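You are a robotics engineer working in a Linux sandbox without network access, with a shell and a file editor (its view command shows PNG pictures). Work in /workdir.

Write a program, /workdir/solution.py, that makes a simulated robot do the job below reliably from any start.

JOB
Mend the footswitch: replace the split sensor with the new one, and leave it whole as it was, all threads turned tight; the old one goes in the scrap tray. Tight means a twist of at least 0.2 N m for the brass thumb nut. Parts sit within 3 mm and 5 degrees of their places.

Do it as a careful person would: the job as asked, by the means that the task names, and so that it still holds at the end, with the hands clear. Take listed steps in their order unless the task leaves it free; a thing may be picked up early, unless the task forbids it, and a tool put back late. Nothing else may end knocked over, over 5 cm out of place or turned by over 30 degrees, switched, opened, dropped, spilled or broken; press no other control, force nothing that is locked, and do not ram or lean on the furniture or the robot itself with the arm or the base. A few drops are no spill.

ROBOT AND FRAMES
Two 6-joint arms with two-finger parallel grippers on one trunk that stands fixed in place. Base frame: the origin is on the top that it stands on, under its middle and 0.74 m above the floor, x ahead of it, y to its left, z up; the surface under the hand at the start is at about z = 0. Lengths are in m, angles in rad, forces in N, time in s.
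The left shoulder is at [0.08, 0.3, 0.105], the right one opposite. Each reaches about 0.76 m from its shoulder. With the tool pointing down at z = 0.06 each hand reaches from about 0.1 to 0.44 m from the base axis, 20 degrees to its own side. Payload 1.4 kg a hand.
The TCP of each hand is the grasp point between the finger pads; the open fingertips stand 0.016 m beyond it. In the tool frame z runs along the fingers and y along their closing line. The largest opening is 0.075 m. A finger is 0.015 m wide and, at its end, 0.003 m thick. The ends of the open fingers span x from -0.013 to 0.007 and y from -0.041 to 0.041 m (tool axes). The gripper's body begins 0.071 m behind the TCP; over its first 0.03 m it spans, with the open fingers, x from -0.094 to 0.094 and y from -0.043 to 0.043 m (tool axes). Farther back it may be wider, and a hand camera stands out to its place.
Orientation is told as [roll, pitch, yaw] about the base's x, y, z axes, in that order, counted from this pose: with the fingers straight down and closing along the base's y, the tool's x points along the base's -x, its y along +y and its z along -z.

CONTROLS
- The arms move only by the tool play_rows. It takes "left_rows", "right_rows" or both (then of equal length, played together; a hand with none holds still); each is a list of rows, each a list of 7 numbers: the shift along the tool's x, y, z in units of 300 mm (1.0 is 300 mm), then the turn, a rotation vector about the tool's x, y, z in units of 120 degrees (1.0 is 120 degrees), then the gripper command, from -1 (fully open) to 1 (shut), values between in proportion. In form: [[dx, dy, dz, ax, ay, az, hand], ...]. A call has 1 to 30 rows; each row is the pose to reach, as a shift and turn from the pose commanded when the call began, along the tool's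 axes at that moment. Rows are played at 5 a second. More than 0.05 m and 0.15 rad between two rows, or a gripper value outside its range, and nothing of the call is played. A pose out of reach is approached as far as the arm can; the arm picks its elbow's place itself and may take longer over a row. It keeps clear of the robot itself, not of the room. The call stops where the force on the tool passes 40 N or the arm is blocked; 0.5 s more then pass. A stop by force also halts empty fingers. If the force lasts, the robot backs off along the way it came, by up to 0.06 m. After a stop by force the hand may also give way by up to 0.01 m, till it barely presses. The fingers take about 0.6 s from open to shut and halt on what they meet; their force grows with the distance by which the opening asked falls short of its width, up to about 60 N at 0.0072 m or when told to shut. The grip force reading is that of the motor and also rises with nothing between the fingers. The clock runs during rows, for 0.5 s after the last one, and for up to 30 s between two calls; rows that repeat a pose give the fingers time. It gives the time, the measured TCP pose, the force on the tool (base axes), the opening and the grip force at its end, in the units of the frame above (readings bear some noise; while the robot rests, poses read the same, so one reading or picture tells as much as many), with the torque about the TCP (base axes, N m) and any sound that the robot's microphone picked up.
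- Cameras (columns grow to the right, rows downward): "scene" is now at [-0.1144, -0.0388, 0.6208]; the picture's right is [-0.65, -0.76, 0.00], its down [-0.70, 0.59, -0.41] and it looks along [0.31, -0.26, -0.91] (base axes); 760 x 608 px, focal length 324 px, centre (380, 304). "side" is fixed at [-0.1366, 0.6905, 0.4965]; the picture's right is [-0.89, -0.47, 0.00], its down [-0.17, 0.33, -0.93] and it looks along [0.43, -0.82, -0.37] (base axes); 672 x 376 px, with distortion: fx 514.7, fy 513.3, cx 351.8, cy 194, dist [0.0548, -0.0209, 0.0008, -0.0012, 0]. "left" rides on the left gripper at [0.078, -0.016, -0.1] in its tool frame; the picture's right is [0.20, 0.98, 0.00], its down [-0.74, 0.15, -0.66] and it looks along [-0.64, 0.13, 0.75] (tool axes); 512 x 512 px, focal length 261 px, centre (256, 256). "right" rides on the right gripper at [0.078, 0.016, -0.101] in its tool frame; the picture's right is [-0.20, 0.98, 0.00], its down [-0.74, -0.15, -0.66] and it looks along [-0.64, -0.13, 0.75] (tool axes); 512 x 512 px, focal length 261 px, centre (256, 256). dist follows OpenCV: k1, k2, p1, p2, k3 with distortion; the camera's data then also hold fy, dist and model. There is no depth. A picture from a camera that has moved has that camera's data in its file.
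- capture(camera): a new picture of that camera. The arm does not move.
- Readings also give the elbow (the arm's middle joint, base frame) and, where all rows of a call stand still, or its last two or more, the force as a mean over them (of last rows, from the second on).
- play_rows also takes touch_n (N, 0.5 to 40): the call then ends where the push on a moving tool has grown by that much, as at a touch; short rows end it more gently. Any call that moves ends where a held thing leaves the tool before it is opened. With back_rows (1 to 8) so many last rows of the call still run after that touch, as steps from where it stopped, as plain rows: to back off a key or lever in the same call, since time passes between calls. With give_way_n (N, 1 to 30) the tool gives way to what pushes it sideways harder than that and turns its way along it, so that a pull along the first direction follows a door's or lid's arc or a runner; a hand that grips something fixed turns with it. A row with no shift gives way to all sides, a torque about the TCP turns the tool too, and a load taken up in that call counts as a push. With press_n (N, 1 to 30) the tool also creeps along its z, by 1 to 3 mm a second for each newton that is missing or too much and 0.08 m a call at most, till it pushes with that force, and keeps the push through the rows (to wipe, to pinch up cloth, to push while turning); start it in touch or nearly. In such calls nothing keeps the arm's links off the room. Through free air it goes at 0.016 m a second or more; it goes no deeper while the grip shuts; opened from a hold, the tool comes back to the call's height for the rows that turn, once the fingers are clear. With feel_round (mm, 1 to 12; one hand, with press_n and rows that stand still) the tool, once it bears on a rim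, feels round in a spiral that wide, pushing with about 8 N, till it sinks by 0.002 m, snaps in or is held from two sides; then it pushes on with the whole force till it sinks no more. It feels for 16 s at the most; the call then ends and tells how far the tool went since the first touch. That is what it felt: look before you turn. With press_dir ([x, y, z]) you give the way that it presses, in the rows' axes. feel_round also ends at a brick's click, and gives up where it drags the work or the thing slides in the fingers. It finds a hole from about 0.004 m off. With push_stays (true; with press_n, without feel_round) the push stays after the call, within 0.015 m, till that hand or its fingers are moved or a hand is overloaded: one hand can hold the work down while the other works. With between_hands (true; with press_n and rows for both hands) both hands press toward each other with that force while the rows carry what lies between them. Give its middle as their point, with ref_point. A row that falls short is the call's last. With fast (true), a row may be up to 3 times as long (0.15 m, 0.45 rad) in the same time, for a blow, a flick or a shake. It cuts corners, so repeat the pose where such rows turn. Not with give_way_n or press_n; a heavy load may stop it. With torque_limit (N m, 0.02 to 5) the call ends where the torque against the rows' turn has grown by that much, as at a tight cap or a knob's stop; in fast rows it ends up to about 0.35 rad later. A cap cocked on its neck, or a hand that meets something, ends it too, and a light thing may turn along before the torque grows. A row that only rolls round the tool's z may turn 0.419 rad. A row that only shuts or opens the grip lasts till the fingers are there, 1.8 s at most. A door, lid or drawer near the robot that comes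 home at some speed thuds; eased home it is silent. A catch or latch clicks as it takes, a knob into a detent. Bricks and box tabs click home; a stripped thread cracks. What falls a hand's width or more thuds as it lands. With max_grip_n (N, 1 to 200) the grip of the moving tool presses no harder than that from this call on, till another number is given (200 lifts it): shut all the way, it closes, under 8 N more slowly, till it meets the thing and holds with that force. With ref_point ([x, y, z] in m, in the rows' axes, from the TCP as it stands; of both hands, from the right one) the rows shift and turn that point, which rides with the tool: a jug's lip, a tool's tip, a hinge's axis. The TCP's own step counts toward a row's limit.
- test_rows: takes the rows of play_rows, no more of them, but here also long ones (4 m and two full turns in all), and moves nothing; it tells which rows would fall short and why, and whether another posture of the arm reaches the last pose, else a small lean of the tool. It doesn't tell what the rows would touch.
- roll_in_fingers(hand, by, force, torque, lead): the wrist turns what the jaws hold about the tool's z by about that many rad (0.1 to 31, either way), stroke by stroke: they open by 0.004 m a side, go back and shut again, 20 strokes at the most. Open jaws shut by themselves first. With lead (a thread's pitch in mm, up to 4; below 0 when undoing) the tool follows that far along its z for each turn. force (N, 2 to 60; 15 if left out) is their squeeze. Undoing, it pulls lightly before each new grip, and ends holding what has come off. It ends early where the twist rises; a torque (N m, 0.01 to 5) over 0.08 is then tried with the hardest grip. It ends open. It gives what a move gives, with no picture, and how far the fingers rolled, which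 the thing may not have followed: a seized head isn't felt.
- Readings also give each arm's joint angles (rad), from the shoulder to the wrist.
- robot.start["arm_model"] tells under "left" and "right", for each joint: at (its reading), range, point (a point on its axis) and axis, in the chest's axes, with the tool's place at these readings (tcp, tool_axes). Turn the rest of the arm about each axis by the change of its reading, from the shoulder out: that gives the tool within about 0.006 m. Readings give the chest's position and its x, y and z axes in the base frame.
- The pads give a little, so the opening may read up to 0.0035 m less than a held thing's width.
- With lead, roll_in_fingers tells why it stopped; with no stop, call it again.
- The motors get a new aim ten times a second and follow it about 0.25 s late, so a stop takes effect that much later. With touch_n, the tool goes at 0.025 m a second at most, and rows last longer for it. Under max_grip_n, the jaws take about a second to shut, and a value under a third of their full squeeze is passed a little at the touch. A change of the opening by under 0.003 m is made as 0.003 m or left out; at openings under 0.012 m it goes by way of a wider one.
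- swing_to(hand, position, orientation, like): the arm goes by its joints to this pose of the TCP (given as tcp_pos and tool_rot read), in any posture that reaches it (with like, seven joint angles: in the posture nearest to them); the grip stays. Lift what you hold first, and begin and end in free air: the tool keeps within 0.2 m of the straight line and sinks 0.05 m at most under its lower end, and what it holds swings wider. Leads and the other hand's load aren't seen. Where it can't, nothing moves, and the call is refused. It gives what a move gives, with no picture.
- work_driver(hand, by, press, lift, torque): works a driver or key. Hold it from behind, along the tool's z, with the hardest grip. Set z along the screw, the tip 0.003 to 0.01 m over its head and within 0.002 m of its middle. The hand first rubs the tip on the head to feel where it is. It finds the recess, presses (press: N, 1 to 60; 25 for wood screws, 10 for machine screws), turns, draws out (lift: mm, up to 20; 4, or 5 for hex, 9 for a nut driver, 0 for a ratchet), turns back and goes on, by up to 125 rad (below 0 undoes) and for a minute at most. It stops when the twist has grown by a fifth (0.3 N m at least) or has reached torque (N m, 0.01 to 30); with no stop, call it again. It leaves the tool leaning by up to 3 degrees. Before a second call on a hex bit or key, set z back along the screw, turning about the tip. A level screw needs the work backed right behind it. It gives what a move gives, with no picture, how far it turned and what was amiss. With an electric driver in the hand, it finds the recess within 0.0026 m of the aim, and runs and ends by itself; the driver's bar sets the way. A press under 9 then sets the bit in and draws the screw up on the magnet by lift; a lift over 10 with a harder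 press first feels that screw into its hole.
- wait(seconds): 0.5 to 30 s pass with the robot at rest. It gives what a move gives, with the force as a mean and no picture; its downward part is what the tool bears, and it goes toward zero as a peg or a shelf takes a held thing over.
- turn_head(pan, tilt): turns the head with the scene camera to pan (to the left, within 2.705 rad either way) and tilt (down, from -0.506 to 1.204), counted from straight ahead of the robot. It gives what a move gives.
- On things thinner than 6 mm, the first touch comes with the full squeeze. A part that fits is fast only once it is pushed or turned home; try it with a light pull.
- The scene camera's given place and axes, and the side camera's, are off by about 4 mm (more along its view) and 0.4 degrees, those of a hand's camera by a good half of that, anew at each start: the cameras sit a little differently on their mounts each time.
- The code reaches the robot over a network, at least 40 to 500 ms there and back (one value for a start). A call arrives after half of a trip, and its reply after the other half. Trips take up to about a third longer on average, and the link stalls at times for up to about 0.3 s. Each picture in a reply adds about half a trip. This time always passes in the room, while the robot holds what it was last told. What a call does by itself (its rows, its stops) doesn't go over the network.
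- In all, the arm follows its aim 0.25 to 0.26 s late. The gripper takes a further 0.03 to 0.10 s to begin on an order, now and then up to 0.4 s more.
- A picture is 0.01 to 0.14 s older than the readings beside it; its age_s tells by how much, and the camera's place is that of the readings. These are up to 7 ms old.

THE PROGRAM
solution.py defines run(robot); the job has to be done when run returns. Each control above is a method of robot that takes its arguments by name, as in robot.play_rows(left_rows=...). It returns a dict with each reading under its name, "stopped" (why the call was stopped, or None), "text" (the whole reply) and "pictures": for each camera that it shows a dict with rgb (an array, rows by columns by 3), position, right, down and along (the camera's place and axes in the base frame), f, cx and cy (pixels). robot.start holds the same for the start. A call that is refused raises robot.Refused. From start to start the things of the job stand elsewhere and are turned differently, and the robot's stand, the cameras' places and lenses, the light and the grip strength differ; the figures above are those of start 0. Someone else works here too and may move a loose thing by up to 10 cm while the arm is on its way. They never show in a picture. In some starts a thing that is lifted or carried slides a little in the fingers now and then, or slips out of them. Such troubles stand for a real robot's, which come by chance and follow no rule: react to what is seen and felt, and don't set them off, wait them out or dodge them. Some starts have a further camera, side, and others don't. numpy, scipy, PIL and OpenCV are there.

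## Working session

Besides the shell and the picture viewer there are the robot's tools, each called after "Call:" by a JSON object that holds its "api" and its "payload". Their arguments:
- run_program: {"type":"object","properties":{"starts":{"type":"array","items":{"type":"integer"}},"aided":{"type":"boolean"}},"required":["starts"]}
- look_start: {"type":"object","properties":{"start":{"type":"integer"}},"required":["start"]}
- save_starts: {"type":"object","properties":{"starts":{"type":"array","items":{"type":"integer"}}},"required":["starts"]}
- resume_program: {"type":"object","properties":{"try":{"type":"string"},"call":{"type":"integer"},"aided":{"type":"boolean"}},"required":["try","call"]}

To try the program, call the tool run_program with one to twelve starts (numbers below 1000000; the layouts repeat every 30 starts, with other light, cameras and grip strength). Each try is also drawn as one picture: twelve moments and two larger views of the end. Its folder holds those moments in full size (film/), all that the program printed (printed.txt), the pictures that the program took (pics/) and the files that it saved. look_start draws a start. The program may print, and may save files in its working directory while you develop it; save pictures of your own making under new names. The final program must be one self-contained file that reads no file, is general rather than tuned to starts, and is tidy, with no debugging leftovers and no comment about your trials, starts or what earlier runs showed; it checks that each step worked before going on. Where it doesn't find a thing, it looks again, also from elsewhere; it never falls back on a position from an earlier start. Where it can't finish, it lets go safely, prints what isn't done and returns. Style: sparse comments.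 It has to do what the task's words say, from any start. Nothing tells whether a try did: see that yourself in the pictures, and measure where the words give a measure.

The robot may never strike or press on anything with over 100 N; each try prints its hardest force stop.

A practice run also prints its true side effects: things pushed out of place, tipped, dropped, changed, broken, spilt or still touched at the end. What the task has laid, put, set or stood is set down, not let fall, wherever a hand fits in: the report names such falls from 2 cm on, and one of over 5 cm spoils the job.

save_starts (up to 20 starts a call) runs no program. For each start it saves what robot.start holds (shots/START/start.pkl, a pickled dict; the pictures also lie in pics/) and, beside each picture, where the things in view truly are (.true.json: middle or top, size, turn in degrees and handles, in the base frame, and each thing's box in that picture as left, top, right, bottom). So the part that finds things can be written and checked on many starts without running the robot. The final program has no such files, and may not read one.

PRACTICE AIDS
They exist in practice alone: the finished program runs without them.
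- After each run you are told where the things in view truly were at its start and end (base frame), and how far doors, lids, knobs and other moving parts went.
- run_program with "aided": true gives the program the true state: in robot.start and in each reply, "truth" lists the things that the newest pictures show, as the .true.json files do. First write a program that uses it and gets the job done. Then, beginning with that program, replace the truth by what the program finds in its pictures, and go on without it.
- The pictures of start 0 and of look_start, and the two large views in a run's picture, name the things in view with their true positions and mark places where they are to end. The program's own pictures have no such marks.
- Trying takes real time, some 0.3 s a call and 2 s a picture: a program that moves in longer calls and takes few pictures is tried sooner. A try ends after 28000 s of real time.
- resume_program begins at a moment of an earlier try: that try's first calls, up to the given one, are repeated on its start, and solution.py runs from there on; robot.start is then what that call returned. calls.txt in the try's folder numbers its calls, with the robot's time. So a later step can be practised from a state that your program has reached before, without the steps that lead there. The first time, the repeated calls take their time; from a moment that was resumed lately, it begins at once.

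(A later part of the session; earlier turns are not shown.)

View /workdir/pics/a.png

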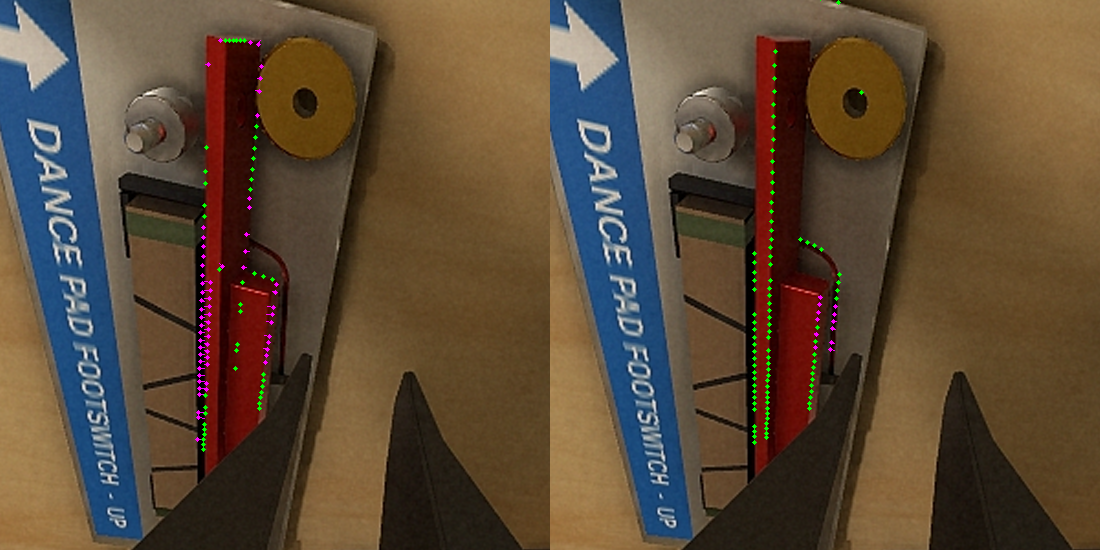

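```bash
cd /workdir && wc -l src/*.py && cat build.sh && cat src/a_geo.py src/b_edges.py
```

```text
   96 src/a_geo.py
  224 src/b_edges.py
  104 src/c_parts.py
  356 src/d_arm.py
   92 src/dev.py
  682 src/e_job.py
   18 src/x1.py
   47 src/x10.py
   25 src/x2.py
   31 src/x3.py
   57 src/x4.py
   24 src/x5.py
   41 src/x6.py
   13 src/x7.py
   26 src/x8.py
   15 src/x9.py
 1851 total
#!/bin/bash
# usage: build.sh [RUN CHECKPOINT|- -] [STOP]
cd /workdir
if [ -n "$1" ] && [ "$1" != - ]; then R="('$1','$2')"; grep "checkpoint $2 " runs/$1/log.txt; else R=None; fi
{ cat src/a_geo.py src/b_edges.py src/c_parts.py src/d_arm.py src/dev.py; echo "RESUME = $R; STOP = '$3'; DROP = '$DROP'.split()"; cat src/e_job.py; } > solution.py
python3 -m py_compile solution.py; date
import contextlib
import copy
import itertools

import cv2
import numpy as np
from scipy.linalg import block_diag
from scipy.ndimage import gaussian_filter1d, map_coordinates
from scipy.spatial.transform import Rotation

inv = np.linalg.inv
norm = np.linalg.norm
DOWN = np.diag([-1.0, 1.0, -1.0])
UP = np.array([0.0, 0.0, 1.0])


class Trouble(Exception):
    """A step could not be done."""


class Mishap(Trouble):
    """A step went wrong, but can be begun again."""


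# ---------------------------------------------------------------- poses

def pose(turn=None, at=(0, 0, 0)):
    T = np.eye(4)
    if turn is not None:
        T[:3, :3] = turn
    T[:3, 3] = at
    return T


def shift(x=0.0, y=0.0, z=0.0):
    return pose(None, (x, y, z))


def rodrigues(vector):
    return cv2.Rodrigues(np.array(vector, float))[0]


def level(x, y, z, yaw=0.0):
    return pose(rodrigues([0, 0, yaw]), (x, y, z))


def downward(x, y, z, yaw=0.0):
    return level(x, y, z, yaw) @ pose(DOWN)


def twist(x):
    return pose(rodrigues(x[3:]), x[:3])


def untwist(T):
    return np.r_[T[:3, 3], Rotation.from_matrix(T[:3, :3]).as_rotvec()]


def apply(T, points):
    return np.asarray(points) @ T[:3, :3].T + T[:3, 3]


def heading(T):
    """Yaw of an upright part or of a tool that points down."""
    return np.arctan2(-T[0, 1], T[1, 1])


def wrap(angle, period=2 * np.pi):
    return (angle + period / 2) % period - period / 2


def aligned(T, other):
    """T, turned end for end if that brings its heading nearer to the other's."""
    return T @ level(0, 0, 0, np.pi * (abs(wrap(heading(T) - heading(other))) > np.pi / 2))


def lean(T):
    return np.arccos(min(1.0, abs(T[2, 2])))


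def flattened(T, z):
    return level(T[0, 3], T[1, 3], z, heading(T))


def raised(T, z):
    return shift(z=z - T[2, 3]) @ T


def apart(A, B):
    return norm(A[:2, 3] - B[:2, 3])


def gap(solids, points):
    """How far points lie outside of boxes, each given by the pose of its foot, half its width and length, and its height."""
    return np.min([(abs(apply(inv(T), points) - (0, 0, height / 2)) - (x, y, height / 2)).max(-1)
                   for T, (x, y, height) in solids], axis=0)


# ---------------------------------------------------------------- pictures

def ramp(value, low, high):
    return np.clip((value - low) / (high - low), 0, 1)


COLOURS = {
    "blue": lambda r, g, b: ramp(b / r, 1.1, 1.5) * ramp(b / g, 1.05, 1.2),
    "red": lambda r, g, b: ramp(r / g, 1.7, 2.6) * ramp(g / b, 0.75, 0.95),
    "yellow": lambda r, g, b: ramp(g / b, 1.9, 2.7) * ramp(g / r, 0.45, 0.6),
    "green": lambda r, g, b: ramp(g / r, 0.86, 0.96) * ramp(g / np.sqrt(r * b), 1.13, 1.22) * ramp(g / b, 1.15, 1.3)}


class Picture:
    """A camera picture with the colour channels in which the parts' edges show."""

    def __init__(self, data):
        self.f = data["f"]
        self.centre = np.array([data["cx"], data["cy"]]) - 0.5
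        axes = np.array([data["right"], data["down"], data["along"]]).T
        self.pose = pose(Rotation.from_matrix(axes).as_matrix(), data["position"])
        self.rgb = np.asarray(data["rgb"], np.float32)
        self.size = np.array(self.rgb.shape[1::-1])
        self.hidden = np.zeros(self.rgb.shape[:2], np.uint8)
        r, g, b = self.planes = cv2.split(self.rgb)
        total = r + g + b + 20
        blue = ((b - r) / total > 0.1).astype(np.uint8)
        patch = cv2.morphologyEx(blue, cv2.MORPH_CLOSE, np.ones((13, 13), np.uint8))
        self.channel = {
            "blue": b - r, "patch": cv2.GaussianBlur(patch * np.float32(100), (0, 0), 1),
            "bluish": 300 * (b - r) / total, "reddish": 300 * (r - g) / total, "greenish": 300 * (g - r) / total,
            "yellowish": 300 * (g - b) / total, "light": total / 3, "dark": -self.rgb.max(2)}

    def project(self, T, points):
        v = apply(T, points)
        return v[..., :2] / np.maximum(v[..., 2:], 1e-3) * self.f + self.centre

    def sample(self, image, u):
        return map_coordinates(image, [u[..., 1], u[..., 0]], order=1, mode="nearest")

    def shows(self, u):
        inside = ((u > 3) & (u < self.size - 4)).all(-1)
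        return inside & (self.sample(self.hidden, u) == 0)

    def cover(self, T, points, margin=5):
        """Marks the outline of these points as hidden."""
        if apply(T, points)[:, 2].min() < 0.01:
            return
        hull = cv2.convexHull(np.clip(self.project(T, points), -2000, 2000).astype(np.int32))
        cv2.fillPoly(self.hidden, [hull], 255)
        cv2.polylines(self.hidden, [hull], True, 255, margin)

    def top_view(self, points, colour):
        """How much each of these places shows of a colour, and whether it is in view."""
        u = self.project(inv(self.pose), points)
        r, g, b = (self.sample(image, u) + 5 for image in self.planes)
        seen = self.shows(u)
        return COLOURS[colour](r, g, b) * seen, seen

    def find_edges(self, T, edges, reach):
        """Looks across each point of an outline for its edge: model points, pixels, normals."""
        points, along, reach = edges.points, edges.along, reach * edges.span
        if edges.side:
            sight = inv(T)[:3, 3] - points
            facing = ((sight * np.cross(along, edges.up)).sum(1) * edges.side > 0) & (sight @ edges.up > 0)
            points, along = points[facing], along[facing]
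        u = self.project(T, points)
        seen = self.shows(u)
        points, u = points[seen], u[seen]
        t = self.project(T, points + 1e-4 * along[seen]) - u
        t /= norm(t, axis=1, keepdims=True) + 1e-12
        n = np.c_[-t[:, 1], t[:, 0]]
        s = np.arange(-reach - 3, reach + 3.01, 0.5)
        grid = u[:, None] + s[None, :, None] * n[:, None]

        def fall(image):
            profile = sum(self.sample(image, grid + k * t[:, None]) for k in (-1, 0, 1)) / 3
            return -2 * gaussian_filter1d(profile, 1.4, axis=1, order=1)

        rows = np.arange(len(u))
        slope = change = norm([fall(image) for image in self.planes], axis=0)
        if edges.channel != "any":
            slope = fall(self.channel[edges.channel])
        best = np.argmax(slope[:, 6:-6] * (1 - 0.3 * (s[6:-6] / reach) ** 2), 1) + 6
        strong = (slope[rows, best] > edges.contrast) & (slope[rows, best] >= np.maximum(slope[rows, best - 1], slope[rows, best + 1]))
        if edges.channel.endswith("ish"):
            # Blur shifts the edge of a colour ratio towards its darker side.
            slope = change
            best = np.argmax(change * (abs(s - s[best, None]) <= 2) * (1 - 0.1 * (s - s[best, None]) ** 2), 1)
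        a, b, c = (slope[rows, best + k] for k in (-1, 0, 1))
        offset = s[best] + 0.5 * np.clip(0.5 * (a - c) / np.minimum(a - 2 * b + c, -1e-6), -1, 1)
        found = u + offset[:, None] * n
        good = strong & self.shows(found)
        return points[good], found[good], n[good], len(u)

    def matches(self, T, edges):
        """How many points of an outline lie on an edge."""
        points, pixels, normals, _ = self.find_edges(T, edges, 2)
        return (abs(((self.project(T, points) - pixels) * normals).sum(1)) < 0.7).sum()


class Edges:
    """Points on an outline that has more of a colour channel to its left than to its right.

    With side 1 only the stretch that faces the camera counts, with -1 the one turned away.
    An edge that cannot be mistaken is looked for span times as far as others.
    """

    def __init__(self, corners, channel, contrast=5, side=0, step=0.003, closed=True, span=1, up=UP):
        corners = np.array(corners, float)
        points, along = [], []
        for a, b in zip(corners, np.roll(corners, -1, 0) if closed else corners[1:]):
            count = max(1, round(norm((b - a) / step)))
            points += [a + (b - a) * (k + 0.5) / count for k in range(count)]
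            along += [(b - a) / norm(b - a)] * count
        self.points, self.along = np.array(points), np.array(along)
        self.channel, self.contrast, self.side, self.span, self.up = channel, contrast, side, span, up

    def seen_from(self, eye, solids):
        """The outline without the points that these solids hide."""
        rays = self.points[:, None] + (eye - self.points)[:, None] * np.linspace(0, 0.7, 60)[:, None]
        return self.only(gap(solids, rays).min(1) > 0.0015)

    def only(self, chosen):
        part = copy.copy(self)
        part.points, part.along = self.points[chosen], self.along[chosen]
        return part


def rectangle(x0, x1, y0, y1, z):
    return [(x0, y0, z), (x1, y0, z), (x1, y1, z), (x0, y1, z)]


def circle(radius, z, count=40, x=0.0, y=0.0):
    a = np.arange(count) * 2 * np.pi / count
    radius /= np.cos(np.pi / count)
    return np.c_[x + radius * np.cos(a), y + radius * np.sin(a), np.full(count, z)]


def silhouette(outline, height, channel, contrast=8, **options):
    """The edges of an upright solid on this outline: its top's far ones and its foot's near ones."""
    return [Edges(np.add(outline, (0, 0, height)), channel, contrast, side=-1, **options),
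            Edges(outline, channel, contrast, side=1, **options)]


def box_outline(size, channel):
    """The edges that bound a box, however it lies."""
    half, faces = np.multiply(size, (1, 1, 0.5)), []
    for turn in ((0, 0, 0), (1, 0, 0), (2, 0, 0), (-1, 0, 0), (0, 1, 0), (0, -1, 0)):
        R = rodrigues(np.multiply(turn, np.pi / 2))
        x, y, z = abs(half @ R)
        faces.append(Edges(rectangle(-x, x, -y, y, z) @ R.T + half * UP, channel, 8, side=-1, up=R @ UP))
    return faces


def fit(picture, place, spread, stages, start=None):
    """Fits outlines to a picture.

    place(x) is the part's pose in the camera for the unknowns x, whose prior covariance is spread;
    stages lists (outlines, reach in pixels). Gives x, its covariance, and how many points
    lie on an edge and how many were in view.
    """
    prior = inv(spread)
    x = np.zeros(len(prior)) if start is None else np.array(start, float)
    for outlines, reach in stages:
        found = [picture.find_edges(place(x), edges, reach) for edges in outlines]
        points, pixels, normals = (np.concatenate([f[k] for f in found]) for k in range(3))
        scale = max(0.4, reach / 4)

        def miss(x):
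            return ((picture.project(place(x), points) - pixels) * normals).sum(1)

        r = miss(x)
        J = np.array([(miss(x + 1e-5 * d) - r) / 1e-5 for d in np.eye(len(x))]).T
        for k in range(5):
            weight = 1 / (1 + (r / (scale * (3 if k == 0 else 1))) ** 2) ** 2 / (2 * scale) ** 2
            information = J.T @ (J * weight[:, None]) + prior
            x = x - np.linalg.solve(information, J.T @ (weight * r) + prior @ x)
            r = miss(x)
    return x, inv(information), int((abs(r) < 0.7).sum()), sum(f[3] for f in found)


def refine(picture, T, loose, stages):
    """A part's pose, fitted from T, which is off by about loose along and about its axes."""
    view = inv(picture.pose) @ T
    x, _, good, seen = fit(picture, lambda x: view @ twist(x), np.diag(np.maximum(loose, 1e-6) ** 2), stages)
    note("  refine", T @ twist(x), good, seen)  # dev
    return T @ twist(x), good / max(seen, 12)


def spot(picture, part, around, radius, yaws=None):
    """Where a part's colours fit best within radius of a place: its pose, and about the share of it that shows."""
    cell = 0.002 if radius < 0.2 else 0.004 if part.size[1] > 0.09 else 0.003
    half = int((max(part.size[:2]) + 0.025) / cell)
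    count = int(radius / cell) + half
    x, y = np.meshgrid(*[np.arange(-count, count + 1) * cell] * 2, indexing="ij")
    near = (np.hypot(x, y) <= radius) * (1 - np.minimum(np.hypot(x, y), 0.1))
    kx, ky = (v[count - half:count + half + 1, count - half:count + half + 1] for v in (x, y))
    maps = []
    for colour, (_, _, z), _ in part.patches:
        points = np.stack([x, y, np.full_like(x, z)], -1) + around
        shown, seen = picture.top_view(points, colour)
        maps.append(np.float32([shown, seen | (part is OLD)]))
    best, found = 0, None
    for yaw in part.yaws if yaws is None else yaws:
        u, v = kx * np.cos(yaw) + ky * np.sin(yaw), ky * np.cos(yaw) - kx * np.sin(yaw)
        score, area = 0, 0
        for (shown, seen), (_, middle, sizes) in zip(maps, part.patches):
            if len(sizes) == 1:
                outside = np.hypot(u, v) - sizes[0]
            else:
                outside = np.maximum(abs(u - middle[0]) - sizes[0], abs(v - middle[1]) - sizes[1])
            inside = ramp(outside, cell / 2, -cell / 2)
            around_it = ramp(outside, 0.005, 0.014) * (outside < 0.022)
            weight = 1.2 * inside + 0.3 * ramp(outside, 0.012, -0.004) - 0.5 * around_it
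            score = score + cv2.filter2D(shown, -1, weight) - cv2.filter2D(seen, -1, 0.5 * inside)
            area += inside.sum()
        k = np.unravel_index(np.argmax(score * near), score.shape)
        if score[k] / area > best:
            best, found = score[k] / area, level(x[k] + around[0], y[k] + around[1], around[2], yaw)
    note("  spot", part.name, found, round(best, 2))  # dev
    return found, best
```

```bash
cd /workdir && cat src/c_parts.py src/d_arm.py src/dev.py
```

```text
# ---------------------------------------------------------------- the parts, in their own frames

class Part:
    """A part with its origin under its middle and its length along y.

    size is half its width, half its length and its height; a patch is a colour, a middle and half sizes.
    The hand takes it with the TCP at grasp and its camera towards y; there the part is width wide,
    and the fingers are told to shut to squeeze.
    """

    def __init__(self, name, size, patches, edges=(), rough=None, boxes=None, grasp=(0, 0, 0), width=0, squeeze=0,
                 turn=np.pi):
        self.name, self.size, self.patches, self.width, self.squeeze = name, size, patches, width, squeeze
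        self.boxes = boxes or [size]
        self.edges, self.rough = list(edges), list(edges if rough is None else rough)
        self.hold = downward(*grasp, -np.pi / 2)
        self.round = not turn
        self.offsets = (0,) if self.round else [y - grasp[1] for y in (grasp[1], 0.025, -0.025, 0.045, -0.045)]
        self.yaws = [0.0] if self.round else np.arange(0, turn, np.radians(4))
        self.corners = np.array([(x, y, z) for x in (-1, 1) for y in (-1, 1) for z in (0, 1)]) * size
        self.ends = np.array([(0, size[1], 0), (0, -size[1], 0)]) * (not self.round)

    def stages(self, *reaches):
        return [(self.rough if reach > 3 else self.edges, reach) for reach in reaches]


STUDS = (0.097, -0.097)
PLATE_TOP, SEAT, CRADLE_TOP, BAR_REST, NUT_REST, NUT_FREE, STUD_TOP = 0.0102, 0.011, 0.019, 0.027, 0.032, 0.0385, 0.043
TRAY_FLOOR, CARRY, PITCH = 0.004, 0.048, 0.001
OPEN, CLEAR, HARD = 0.075, 0.038, 0.0185
UPRIGHT, ROCK, ROLL = 0.88, 0.68, 0.85
NUT_GRASP, THREAD_END, HEIGHT_DOUBT, TIGHT = 0.02, 0.038, 0.0015, 0.36

LABEL = rectangle(-0.0509, -0.025, -0.1199, 0.1199, 0.0115)
MOUNT = Part(
    "mount", (0.055, 0.13, 0.04),
    [("blue", (-0.038, 0, 0.0115), (0.013, 0.12)), ("red", (0, 0, 0.033), (0.013, 0.112))],
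    edges=[Edges(LABEL, "blue", 6, step=(0.0015, 0.003, 1)),
           Edges(rectangle(-0.0549, 0.0549, -0.1299, 0.1299, PLATE_TOP), "bluish", 3, side=-1),
           Edges(rectangle(0.0322, 0.0498, -0.0139, 0.0139, 0.0201), "light", 5, step=(0.0012, 0.002, 1))],
    turn=2 * np.pi)
BARE_MOUNT = Part("mount", MOUNT.size, MOUNT.patches[:1])
LABEL_PATCH = Edges(LABEL, "patch", 10)

NUT_TOP = [Edges(circle(0.00335, 0.014, 16), "dark", 2), Edges(circle(0.0125, 0.014), "dark", 3, side=1)]
NUTS = [Part(
    name, (0.0132, 0.0132, 0.014), [("yellow", (0, 0, 0.009), (0.0132,))],
    edges=NUT_TOP + silhouette(circle(0.013, 0.0016), 0.0124, "any", 6),
    rough=NUT_TOP + silhouette(circle(0.013, 0.0016), 0.0124, "yellowish", 3),
    grasp=(0, 0, NUT_GRASP), width=0.0264, squeeze=0.0232, turn=0) for name in ("left nut", "right nut")]
STUDS_OF = dict(zip(NUTS, STUDS))

# A nut that lies on its head shows its domed underside.
FLIP = pose(np.diag([1, -1, -1]), (0, 0, 0.014))
DOME = [Edges(circle(0.0036, 0.014, 16), "dark", 2), Edges(circle(0.0134, 0.0107), "light", 2, side=1)]
UPTURNED = Part("nut", NUTS[0].size, NUTS[0].patches, edges=DOME + silhouette(circle(0.0134, 0.001), 0.0097, "any", 6),
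                rough=DOME + silhouette(circle(0.0134, 0.001), 0.0097, "yellowish", 3))

BAR = Part(
    "bar", (0.013, 0.112, 0.019), [("red", (0, 0, 0.005), (0.013, 0.112))],
    edges=silhouette(rectangle(-0.0129, 0.0129, -0.1119, 0.1119, 0), 0.005, "reddish")
    + [edges for y in STUDS for edges in silhouette(circle(0.0039, 0, 20, y=y)[::-1], 0.005, "reddish", 5)],
    boxes=[(0.013, 0.112, 0.005), (0.006, 0.05, 0.019)], grasp=(0, 0.028, 0.0255), width=0.012, squeeze=0.005)

FALLEN_BAR = Part("bar", BAR.size, BAR.patches, edges=[edges for box in BAR.boxes for edges in box_outline(box, "reddish")])

NEW = Part(
    "new sensor", (0.01, 0.075, 0.016), [("blue", (0, 0, 0.012), (0.01, 0.0665))],
    edges=[edges for s in (1, -1) for edges in (
        Edges([(0.01 * s, -0.064 * s, 0.016), (0.01 * s, 0.064 * s, 0.016)], "bluish", 8, side=-1, closed=False),
        Edges([(0.009 * s, 0.0665 * s, 0.016), (-0.009 * s, 0.0665 * s, 0.016)], "blue", 6, step=0.001, closed=False, span=2))],
    grasp=(0, 0, 0.0195), width=0.02, squeeze=0.015)

OLD = Part(
    "split sensor", (0.01, 0.075, 0.016), [("green", (0, y, 0.015), (0.01, 0.0035)) for y in (0.07, -0.07)],
    edges=[Edges(rectangle(-0.01, 0.01, y - 0.0035, y + 0.0035, 0.016), "greenish", 3, step=0.001) for y in (0.07, -0.07)],
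    grasp=(0, 0, 0.0195), width=0.02, squeeze=0.015)

TRAY = Part("tray", (0.05, 0.1, 0.028), [("yellow", (0, 0, 0.024), (0.05, 0.1))])

# The mount's plate, cradle, junction box and studs.
FIXTURES = [(shift(), (0.055, 0.13, 0.0115)), (shift(), (0.0145, 0.105, CRADLE_TOP)), (shift(0.041), (0.009, 0.014, 0.02)),
            *[(shift(0, y), (0.003, 0.003, STUD_TOP)) for y in STUDS]]

FINGER = np.array([(-0.0571, 0.0028, -0.04), (-0.0095, 0, 0.0139), (0.0047, 0, 0.0157),
                   (0.0047, 0.003, 0.0157), (0.0045, 0.0079, -0.0109), (0.0046, 0.0184, -0.036)])
HAND_BODY = [(x, y, z) for x in (-0.085, 0.012) for y in (-0.06, 0.06) for z in (-0.066, -0.1)]


def rocked(T, z, angle):
    """The hand with its fingertips at the height z of a nut at T, leaning about their closing line."""
    return T @ pose(rodrigues([angle, 0, 0]), (0, 0, z)) @ downward(0, 0, 0, -np.pi / 2) @ shift(0.0025, 0, -0.015)


def finger_outline(width, side):
    return (FINGER + [0, width / 2, 0]) * [1, side, 1]


def finger_points(width):
    return np.array([(x, side * (width / 2 + y), 0.016 - back)
                     for back in np.arange(0, 0.046, 0.005) for side in (1, -1) for y in (0, 0.003 + 0.22 * back)
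                     for x in np.linspace(-0.008 - 0.88 * back, 0.005, 6)])


# ---------------------------------------------------------------- an arm with its camera

class Arm:
    """One arm. Poses are true ones in the mount's frame; the joints' errors are learnt by eye."""

    FRICTION = np.array([0.0055, 0.007, 0.007, 0.004, 0.005, 0.0055])
    PLAY = np.array([0.003, 0.002, 0.002, 0.003, 0.003, 0.003])

    def __init__(self, robot, hand, things):
        self.robot, self.hand, self.things, self.mount = robot, hand, things, np.eye(4)
        model = robot.start["arm_model"][hand]
        chest = np.array(robot.start["chest position"])
        self.moving = [i for i, axis in enumerate(model["axis"]) if any(axis)]
        self.home, self.limits, self.points, self.axes = (
            np.array(model[key], float)[self.moving] for key in ("at", "range", "point", "axis"))
        self.points += chest
        self.axes /= norm(self.axes, axis=1, keepdims=True)
        self.tool = pose(Rotation.from_matrix(np.array(model["tool_axes"]).T).as_matrix(), model["tcp"] + chest)
        self.read(robot.start)
        self.aim = self.q.copy()
        self.opening, self.load, self.held = OPEN, None, None
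        self.woken = self.sighted = False
        self.eye = inv(self.fk(self.q)) @ Picture(robot.start["pictures"][hand]).pose
        # Unknowns: six joint offsets, the mount's x, y and yaw, and six joints' play at present.
        self.errors = np.zeros(15)
        self.spread = np.diag(np.r_[[0.04] * 6, 0.01, 0.01, 0.03, self.PLAY] ** 2)
        self.seen_at = self.q.copy()

    def fk(self, q, jacobian=False):
        T, axes, points = np.eye(4), [], []
        for axis, point, angle in zip(self.axes, self.points, q - self.home):
            axes.append(T[:3, :3] @ axis)
            points.append(apply(T, point))
            R = rodrigues(axis * angle)
            T = T @ pose(R, point - R @ point)
        T = T @ self.tool
        if jacobian:
            return T, np.c_[np.cross(axes, T[:3, 3] - points), axes].T
        return T

    def ik(self, T, q):
        """Joint angles near q for a pose in the base frame, or None."""
        for _ in range(40):
            now, J = self.fk(q, True)
            miss = np.r_[T[:3, 3] - now[:3, 3], untwist(pose(T[:3, :3] @ now[:3, :3].T))[3:]]
            if abs(miss).max() < 2e-6:
                return q
            step = np.linalg.solve(J.T @ J + 1e-6 * np.eye(6), J.T @ miss)
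            q = q + step / max(1, abs(step).max() / 0.4)
        return None

    def read(self, reply):
        self.reply = reply
        turn = Rotation.from_euler("xyz", reply[self.hand + "_tool_rot"]).as_matrix() @ DOWN
        rough = np.array(reply[self.hand + "_joint angles"])[self.moving]
        q = self.ik(pose(turn, reply[self.hand + "_tcp_pos"]), rough)
        self.q = rough if q is None else q
        self.width = reply[self.hand + "_width"]
        return reply

    def base(self, errors=None):
        """The mount's frame in the base frame."""
        e = self.errors if errors is None else errors
        return self.mount @ level(e[6], e[7], 0, e[8])

    def where(self, q=None, errors=None):
        e = self.errors if errors is None else errors
        return inv(self.base(e)) @ self.fk((self.q if q is None else q) + e[:6] + e[9:])

    def joints_for(self, T, margin=0.03):
        """The readings at which the tool truly is at T, or None if it is out of reach."""
        T = self.base() @ T
        out = self.outward(T[:3, 3] - 0.044 * T[:3, 0])
        azimuth = np.arctan2(out[1], out[0])
        roll = wrap(heading(T) - azimuth) * np.sign(self.axes[5, 2])
        q = self.ik(T, np.array([azimuth * self.axes[0, 2], 0.3, 1.6, 1.2, 1.57, roll]))
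        if q is None:
            return None
        q = q - self.errors[:6] - self.errors[9:]
        return q if (q > self.limits[:, 0] + margin).all() and (q < self.limits[:, 1] - margin).all() else None

    def play(self, path, widths=None, **options):
        """Commands these joint angles, one row for each, with one opening or one for each row."""
        widths = np.broadcast_to(self.opening if widths is None else widths, len(path))
        origin = inv(self.fk(self.aim))
        steps = [untwist(origin @ self.fk(q)) for q in path]
        rows = [np.r_[s[:3] / 0.3, s[3:] / np.radians(120), 1 - 2 * w / OPEN].tolist() for s, w in zip(steps, widths)]
        reply = self.read(self.robot.play_rows(**{self.hand + "_rows": rows}, **options))
        self.aim, self.opening = path[-1].copy(), widths[-1]
        halted = reply["stopped"] or any("out of reach" in key for key in reply)
        note("play", self, len(rows), options)  # dev
        if halted:
            self.restart()
        if self.load and not self.grips():
            raise Mishap("the %s slipped out" % self.load.name)
        if halted:
            raise Mishap("the %s arm was stopped" % self.hand)

    def restart(self):
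        """After a stop the commanded pose is unknown, so the arm is told to be where it is."""
        self.aim = self.q.copy()
        with contextlib.suppress(self.robot.Refused):
            self.read(self.robot.swing_to(
                hand=self.hand, position=self.reply[self.hand + "_tcp_pos"],
                orientation=self.reply[self.hand + "_tool_rot"], like=self.reply[self.hand + "_joint angles"]))
            note("play", self, 0, "restart")  # dev

    def against_friction(self, path, insist=False):
        """Leads each joint by its friction in the way that it last has to go; with insist, by its lag if that is more."""
        led, at, way = [], self.q, np.zeros(6)
        for q in path:
            moves = abs(q - at) > 0.0015
            way, at = np.where(moves, np.sign(q - at), way), np.where(moves, q, at)
            led.append(q + way * np.clip(insist * way * (self.aim - self.q), self.FRICTION, 0.02))
        return led

    def move(self, T, opening=None, pace=0.03, insist=False):
        """Moves to the true pose T by at most pace a row, in a straight line unless that passes the arm's foot."""
        goal = self.joints_for(T, margin=-0.06)
        if goal is None:
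            raise Mishap("a pose is out of the %s arm's reach" % self.hand)
        a, b = self.fk(self.aim), self.fk(goal)
        turn = (goal - self.aim)[[0, 5]] @ np.sign(self.axes[[0, 5], 2])
        turn += wrap(heading(b) - heading(a) - turn)
        tilt = untwist(inv(level(0, 0, 0, turn) @ a) @ b)[3:]
        count = int(np.ceil(max(1, norm(b[:3, 3] - a[:3, 3]) / pace, (abs(turn) + norm(tilt)) / 0.12)))
        nearest = min(norm(self.outward(a[:3, 3])), norm(self.outward(b[:3, 3])), 0.18)
        path, q = [], self.aim
        for s in np.arange(1, count + 1) / count:
            R = rodrigues([0, 0, s * turn]) @ a[:3, :3] @ rodrigues(s * tilt)
            point = a[:3, 3] + s * (b[:3, 3] - a[:3, 3])
            point[:2] += self.outward(point) * max(0, nearest / norm(self.outward(point)) - 1)
            q = self.ik(pose(R, point), q)
            if q is None:
                path = np.linspace(self.aim, goal, 2 * count + 1)[1:]
                break
            q = np.clip(q, self.limits[:, 0] + 0.01, self.limits[:, 1] - 0.01)
            path.append(q)
        path = self.against_friction(path, insist)
        for k in range(0, len(path), 28):
            self.play(path[k:k + 28], opening)

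    def travel(self, T, opening=None):
        """Goes to T over whatever stands on the mount."""
        now = self.where()
        if apart(now, T) > 0.008 or abs(wrap(heading(now) - heading(T))) > 0.15:
            height = 0.078
            if self.load:
                height = CARRY + now[2, 3] - apply(now @ self.held, self.load.ends)[:, 2].min()
            self.rise(height)
            if T[2, 3] < height - 0.003:
                self.move(raised(T, height), opening)
        self.move(T, opening, pace=0.03 if apart(self.where(), T) > 0.008 else 0.015)

    def hover(self, T, opening=None):
        """Goes to T, over the mount, and makes sure of it by a look."""
        for _ in range(3):
            self.travel(T, opening)
            picture = self.look()
            if picture.mounted and apart(self.where(), T) < 0.008:
                return picture
        raise Mishap("the %s hand has lost sight of the footswitch" % self.hand)

    def rise(self, height=0.08):
        now = self.where()
        if now[2, 3] < height - 0.003:
            self.move(raised(now, height), pace=0.012)

    def outward(self, point):
        """The level way from the arm's foot to a point of the base frame."""
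        return point[:2] - self.points[0, :2]

    def reaches(self, T):
        """Whether the hand gets to T, and over it, and keeps clear of the arm's foot."""
        tool = self.base() @ T
        out = self.outward(tool[:3, 3])
        turn = abs(wrap(heading(tool) - np.arctan2(out[1], out[0])))
        if norm(out) < 0.128 + 0.016 * turn or norm(self.outward((tool @ self.eye)[:3, 3])) < 0.096:
            return False
        return all(self.joints_for(raised(T, z), margin=0.06) is not None for z in (T[2, 3], 0.08))

    def rest_pose(self, radius=0.22):
        """The hand drawn in towards its shoulder, on the side away from the other arm."""
        x, y, _ = self.points[0]
        azimuth = np.sign(y) * 0.3
        return inv(self.base()) @ downward(x + radius * np.cos(azimuth), y + radius * np.sin(azimuth), 0.125, azimuth)

    def yaw_range(self, y):
        """How far the hand can be turned either way over the stud at y."""
        out = self.outward(apply(self.base(), [0, y, 0]))
        middle = np.arctan2(out[1], out[0]) - heading(self.base())
        ends = []
        for way in (-1, 1):
            turn = 1.0
            while turn < 2.2 and self.joints_for(downward(0, y, 0.055, middle + way * (turn + 0.05)), 0.05) is not None:
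                turn += 0.05
            ends.append(middle + way * turn)
        return ends

    def arc(self, y, z0, z1, yaw0, yaw1, rate=0.42):
        """Joint angles that turn the hand about the stud at y, easing in and out."""
        count = int(np.ceil(abs(yaw1 - yaw0) / rate)) + 1
        steps = np.minimum(1, np.minimum(np.arange(count) + 1, count - np.arange(count)) / 2)
        path = [self.joints_for(downward(0, y, z0 + s * (z1 - z0), yaw0 + s * (yaw1 - yaw0)), margin=0.02)
                for s in np.cumsum(steps) / steps.sum()]
        if any(q is None for q in path):
            raise Mishap("the %s hand cannot turn there" % self.hand)
        return path

    def way_back(self, y, z, yaw0, yaw1):
        """Joint angles that turn the open hand back round a nut, hopping over the bar."""
        high = z + 0.0035
        return self.arc(y, z, high, yaw0, yaw0) + self.arc(y, high, high, yaw0, yaw1) + self.arc(y, high, z, yaw1, yaw1)

    def stroke(self, y, z0, z1, yaw0, yaw1, squeeze, back=True, rate=0.42):
        """Grips a nut and turns it; with back, lets go and turns the hand back."""
        path = self.arc(y, z0, z1, yaw0, yaw1, rate)
        count = len(path)
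        path = self.against_friction(path + (self.way_back(y, z1, yaw1, yaw0) if back else []))
        path = [self.aim] + path[:count] + [path[count - 1]] * 2 * back + path[count:]
        self.play(path, [squeeze if k <= count + 1 else CLEAR for k in range(len(path))], fast=True)
        if apart(self.where(), shift(0, y)) > 0.007 or (back and abs(self.twist()) > 0.35):
            raise Mishap("the %s hand caught on something" % self.hand)

    def twist(self):
        return self.reply[self.hand + "_ft_torque"][2]

    def pull(self):
        return -self.reply[self.hand + "_wrist_force"][2]

    def grip(self, opening):
        self.play([self.aim], opening)

    def grips(self):
        return self.reply[self.hand + "_gripper_force"] > 4 and self.width > self.opening + 0.0007

    def spans(self, part):
        return abs(self.width + 0.0015 - part.width) < 0.0028

    def take(self, part, T):
        """Notes that the shut fingers hold a part that lay at T."""
        if not (self.grips() and self.spans(part)):
            raise Mishap("the fingers missed the %s" % part.name)
        picture = self.look()
        lay = inv(self.where() @ inv(part.hold)) @ T
        held = inv(part.hold) @ twist([0, lay[1, 3], lay[2, 3], np.arctan2(-lay[1, 2], lay[2, 2]), 0, 0])
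        self.load, self.held = part, inv(self.where()) @ aligned(self.where() @ held, self.things[part])
        return self.see_load(picture, (0.001, 0.002, 0.0003, 0.003, 0.003, 0) if part.round else
                             (0.001, 0.002, 0.001, 0.01, 0.01, 0.01))

    def see_load(self, picture, loose=(0.0005, 0.001, 0.0001, 0.001, 0.001, 0.002)):
        """Measures how the part lies in the fingers, and gives its pose. While it is carried it may have slid."""
        part, tool = self.load, self.where()
        T, share = refine(picture, tool @ self.held, loose, part.stages(5, 3, 2, 2))
        if T[2, 3] > CARRY - 0.006:
            slid, better = refine(picture, tool @ self.held, (0.001, 0.003 if part.round else 0.005, 0.004, 0.04, 0.01, 0.01),
                                  part.stages(14, 9, 5, 3, 2, 2))
            if better > share + 0.15:
                T, share = slid, better
        if share > 0.35:
            self.held = inv(tool) @ T
        note("  held", inv(part.hold @ self.held), round(share, 2), tool @ self.held)  # dev
        return tool @ self.held

    def let_go(self):
        """Opens the fingers and gives the place of what they held."""
        part, T = self.load, self.where() @ self.held
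        self.load = None
        self.grip(max(part.width, self.width) + 0.013)
        return T

    def snap(self):
        picture = Picture(self.robot.capture(camera=self.hand)["pictures"][self.hand])
        to_camera = inv(self.eye)
        picture.pose = self.where() @ self.eye
        picture.cover(to_camera, HAND_BODY)
        for side in (1, -1):
            corners = finger_outline(self.width, side)
            picture.cover(to_camera, corners[:5])
            root = corners[5] + [0, 0.02 * side, -0.03]
            picture.cover(to_camera, [corners[0], corners[4], corners[5], root, root - [0, 0.035 * side, 0]])
        return picture

    def calibrate_eye(self):
        """Finds the camera's true place on the hand from the outline of the open fingers."""
        picture = Picture(self.robot.capture(camera=self.hand)["pictures"][self.hand])
        outlines = [Edges(finger_outline(self.width, side)[::-side], "dark", 3, step=0.002, closed=False)
                    for side in (1, -1)]
        x, _, good, seen = fit(picture, lambda x: inv(self.eye @ twist(x)), np.diag(np.repeat([0.003, 0.003], 3) ** 2),
                               [(outlines, reach) for reach in (14, 9, 5, 3, 2, 2)])
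        note("eye", x, good, seen)  # dev
        if good > 0.5 * seen:
            self.eye = self.eye @ twist(x)
        return good > 0.5 * seen

    def learn(self, picture, stages, T=np.eye(4), loose=(0,) * 6, moved=None):
        """Corrects the arm's errors by a part that lies within loose of T. Gives the part's pose, or None.

        moved is the mount's rough pose, if it is not where it was thought to be.
        """
        start = np.zeros(21)
        if moved is not None:
            start[6:9] = *moved[:2, 3], heading(moved)
        turned = abs(self.q - self.seen_at)
        drift = np.r_[[0.004 * norm(turned)] * 6, [0.0002 + norm(start[6:8]) + 0.2 * abs(start[8])] * 3,
                      self.PLAY * (0.3 + np.minimum(1, turned / 0.006))]
        drift[8] *= 4
        spread = block_diag(self.spread + np.diag(drift ** 2), np.diag(np.maximum(loose, 1e-6) ** 2))

        def place(x):
            return inv(self.where(errors=self.errors + x[:15]) @ self.eye) @ T @ twist(x[15:])

        # Few edges tell the place along the mount, so the fit is begun from three.
        fits = [fit(picture, place, spread, stages, start + along * np.eye(21)[7]) for along in (0, 0.006, -0.006)]
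        x, spread, good, seen = max(fits, key=lambda f: f[2] - 0.3 * f[0] @ np.linalg.solve(spread, f[0]))
        note("sight", self, x[:15], good, seen)  # dev
        across = sum(picture.matches(place(x), edges.only(abs(edges.along[:, 0]) > 0.9)) for edges in stages[-1][0])
        if good < max(40, 0.4 * seen) or (moved is not None and (good < 0.55 * seen or across < 12)):
            return None
        self.errors += x[:15]
        self.spread, self.seen_at = spread[:15, :15], self.q.copy()
        picture.pose = self.where() @ self.eye
        return T @ twist(x[15:])

    def solids(self, but=None):
        """The parts of the job as boxes, where they are thought to be."""
        places = {**self.things, self.load: self.where() @ self.held} if self.load else self.things
        return [(T, box) for part, T in places.items() if T is not None and part not in (but, TRAY) for box in part.boxes]

    def look(self):
        """Takes a picture and, where it shows the mount, corrects the arm's errors by it."""
        picture = self.snap()
        hidden = picture.hidden.copy()
        if self.load:
            picture.cover(inv(self.eye) @ self.held, self.load.corners, 3)

        def sight(*reaches, moved=None):
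            eye = apply(inv(shift() if moved is None else moved), picture.pose[:3, 3])
            patch, label, plate, box = (edges.seen_from(eye, self.solids()) for edges in (LABEL_PATCH, *MOUNT.edges))
            stages = [([patch, box][:1 + (reach <= 10)], reach) for reach in reaches]
            stages += [([label, box], 6)] + [([label, plate, box], reach) for reach in (3, 2, 2)]
            return self.learn(picture, stages, moved=moved) is not None

        if norm(self.q - self.seen_at) > 0.5:
            picture.mounted = self.sighted and (sight(16, 10) or sight() or sight(40, 25, 15, 10))
        else:
            picture.mounted = self.sighted and (sight() or sight(16, 10) or sight(40, 25, 15, 10))
        if not picture.mounted:
            T, share = spot(picture, BARE_MOUNT, (0, 0, 0), 0.13, np.radians(np.arange(-44, 45, 4)))
            picture.mounted = share > 0.25 and sight(40, 25, 15, 10, moved=T)
        self.sighted |= picture.mounted
        picture.hidden = hidden
        keep(self, picture)  # dev
        return picture

import pickle, os
np.set_printoptions(precision=2, suppress=True, linewidth=200)
KEPT = []
import builtins
_log = open('log.txt', 'w')
def print(*a):
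    builtins.print(*a, file=_log, flush=True)
    if str(a[0]).startswith(('MISHAP', 'Stopped', 'The hands')): builtins.print(*a)
def fmt(T):
    e = Rotation.from_matrix(T[:3, :3] @ (DOWN if T[2, 2] < 0 else np.eye(3))).as_euler('xyz')
    return '[%.1f %.1f %.1f|%.1f %.1f %.1f]' % (*(T[:3, 3] * 1000), *np.degrees(e))
def note(kind, *a):
    if kind == 'MISHAP':
        import traceback; print('MISHAP', *a); print(traceback.format_exc()[-500:])
    elif kind == 'play':
        s = a[0]; r = s.reply
        print('  %.0fs play' % r['time'], s.hand[0], a[1], a[2] or '', fmt(s.where()), 'aim-q', ((s.aim - s.q) * 1000).round(), 'w%.1f' % (s.width * 1000), 'F', r[s.hand + '_wrist_force'], 'M', r[s.hand + '_ft_torque'][2], 'G', r[s.hand + '_gripper_force'], r['stopped'] or '', extra(r))
    elif kind == 'sight':
        s = a[0]; print('  sight', fmt(s.where(errors=s.errors + a[1])), 'was', fmt(s.where()), a[2:])
    else:
        print(kind, *[fmt(x) if isinstance(x, np.ndarray) and x.shape == (4, 4) else x * 1000 if isinstance(x, np.ndarray) else x for x in a])
def extra(r):
    return [l for l in r['text'].split('\n') if not l.startswith(('time', 'left_', 'right_', 'chest', 'head pan', 'left joints allow', 'right joints allow'))] or ''
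def keep(arm, picture):
    n = len(KEPT); KEPT.append(n)
    os.makedirs('k', exist_ok=True)
    pickle.dump(dict(rgb=picture.rgb.astype(np.uint8), pose=picture.pose, eye=arm.eye, q=arm.q, width=arm.width, errors=arm.errors.copy(), hand=arm.hand, time=arm.reply['time'], mounted=picture.mounted, hidden=picture.hidden, f=picture.f, truth=getattr(arm.robot, 'last_truth', None), base=arm.base(), at={p.name: T for p, T in arm.things.items()}, held=arm.held, load=arm.load and arm.load.name), open('k%03d.pkl' % n, 'wb'))
    print('  pic', n, truths(arm))
def truths(arm):
    out = []
    for t in getattr(arm.robot, 'last_truth', []):
        if t['name'] in ('sensor', 'split sensor', 'red pressure bar', 'brass thumb nut', 'sensor mount') and (t['foot_top_z'][1] > 0.05 or t['tilt']):
            out.append('%s %s yaw %s tilt %s z %s' % (t['name'], t['centre'], t['yaw'], t['tilt'], t['foot_top_z']))
    return '; '.join(out)
def truth(robot, reply, name):
    return [t for t in reply['truth'] if t['name'] == name]

class Counting:
    def __init__(self, robot, n=0):
        self._r, self.n = robot, n
    def __getattr__(self, name):
        a = getattr(self._r, name)
        if not callable(a) or name == 'Refused':
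            return a
        def f(**k):
            self.n += 1
            r = a(**k)
            if 'truth' in r: self.last_truth = r['truth']
            return r
        return f
import time as _time
_T0 = _time.time()
SHORT = dict(zip(["find the footswitch", "take off the left nut", "take off the right nut", "take off the bar", "scrap the split sensor", "fit the new sensor", "put back the bar", "put back and tighten the left nut", "put back and tighten the right nut"], "survey undo0 undo1 baroff scrap new baron nut0 nut1".split()))
def checkpoint(job, name):
    name = SHORT.get(name, name)
    arms = [{k: v for k, v in a.__dict__.items() if k not in ('robot', 'things')} for a in job.arms]
    for a in arms: a['load'] = a['load'] and a['load'].name
    for a in arms: a['reply'] = {k: v for k, v in a['reply'].items() if k != 'pictures'}
    pickle.dump(({p.name: T for p, T in job.at.items()}, job.head, arms, job.robot.n), open('cp_%s.pkl' % name, 'wb'))
    print('=== checkpoint', name, 'call', job.robot.n, 'sim', max(a['reply']['time'] for a in arms), 'real %.0f' % (_time.time() - _T0))
    return name == STOP
def restore(robot, path):
    at, head, arms, n = pickle.load(open(path, 'rb'))
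    parts = {p.name: p for p in (*NUTS, BAR, NEW, OLD, TRAY)}
    job = Job.__new__(Job); job.robot = Counting(robot, n); job.arms = []; job.head = head; job.axis = dict.fromkeys((*NUTS, BAR, NEW, OLD, TRAY), UP)
    job.at = {parts[k]: T for k, T in at.items()}
    for a in arms:
        arm = Arm.__new__(Arm); arm.__dict__.update(a); arm.robot = job.robot; arm.things = job.at; arm.load = parts.get(a['load']); job.arms.append(arm)
    job.arm = job.arms[0]
    return job
def dev_begin(job, robot, steps):
    if RESUME:
        return restore(robot, '/workdir/runs/%s/cp_%s.pkl' % RESUME), steps[[SHORT[s[0]] for s in steps].index(RESUME[1]) + 1:]
    return Job(Counting(robot)), steps
DROP = ()
_play, _dropped, _rng, _step = Arm.play, set(), np.random.default_rng(), [0]
def _dropping(self, path, widths=None, **options):
    if self.load and any(d in self.load.name for d in DROP) and not options and (self.load.name, _step[0]) not in _dropped:
        a, b = self.where() @ self.held, self.where(path[-1]) @ self.held
        if min(a[2, 3], b[2, 3]) > 0.04 and apart(a, b) > 0.02:
            _dropped.add((self.load.name, _step[0]))
            near = [k for k in range(len(path)) if abs((self.where(path[k]) @ self.held)[1, 3]) < 0.22] or [0]
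            k = int(_rng.choice(near)); path = path[:k + 2]
            widths = [self.opening] * k + [self.load.width + 0.008] * (len(path) - k)
            print('DROP', self.load.name, fmt(self.where(path[k]) @ self.held))
    return _play(self, path, widths, **options)
Arm.play = _dropping
_checkpoint = checkpoint
def checkpoint(job, name):
    _step[0] += 1
    return _checkpoint(job, name)
```

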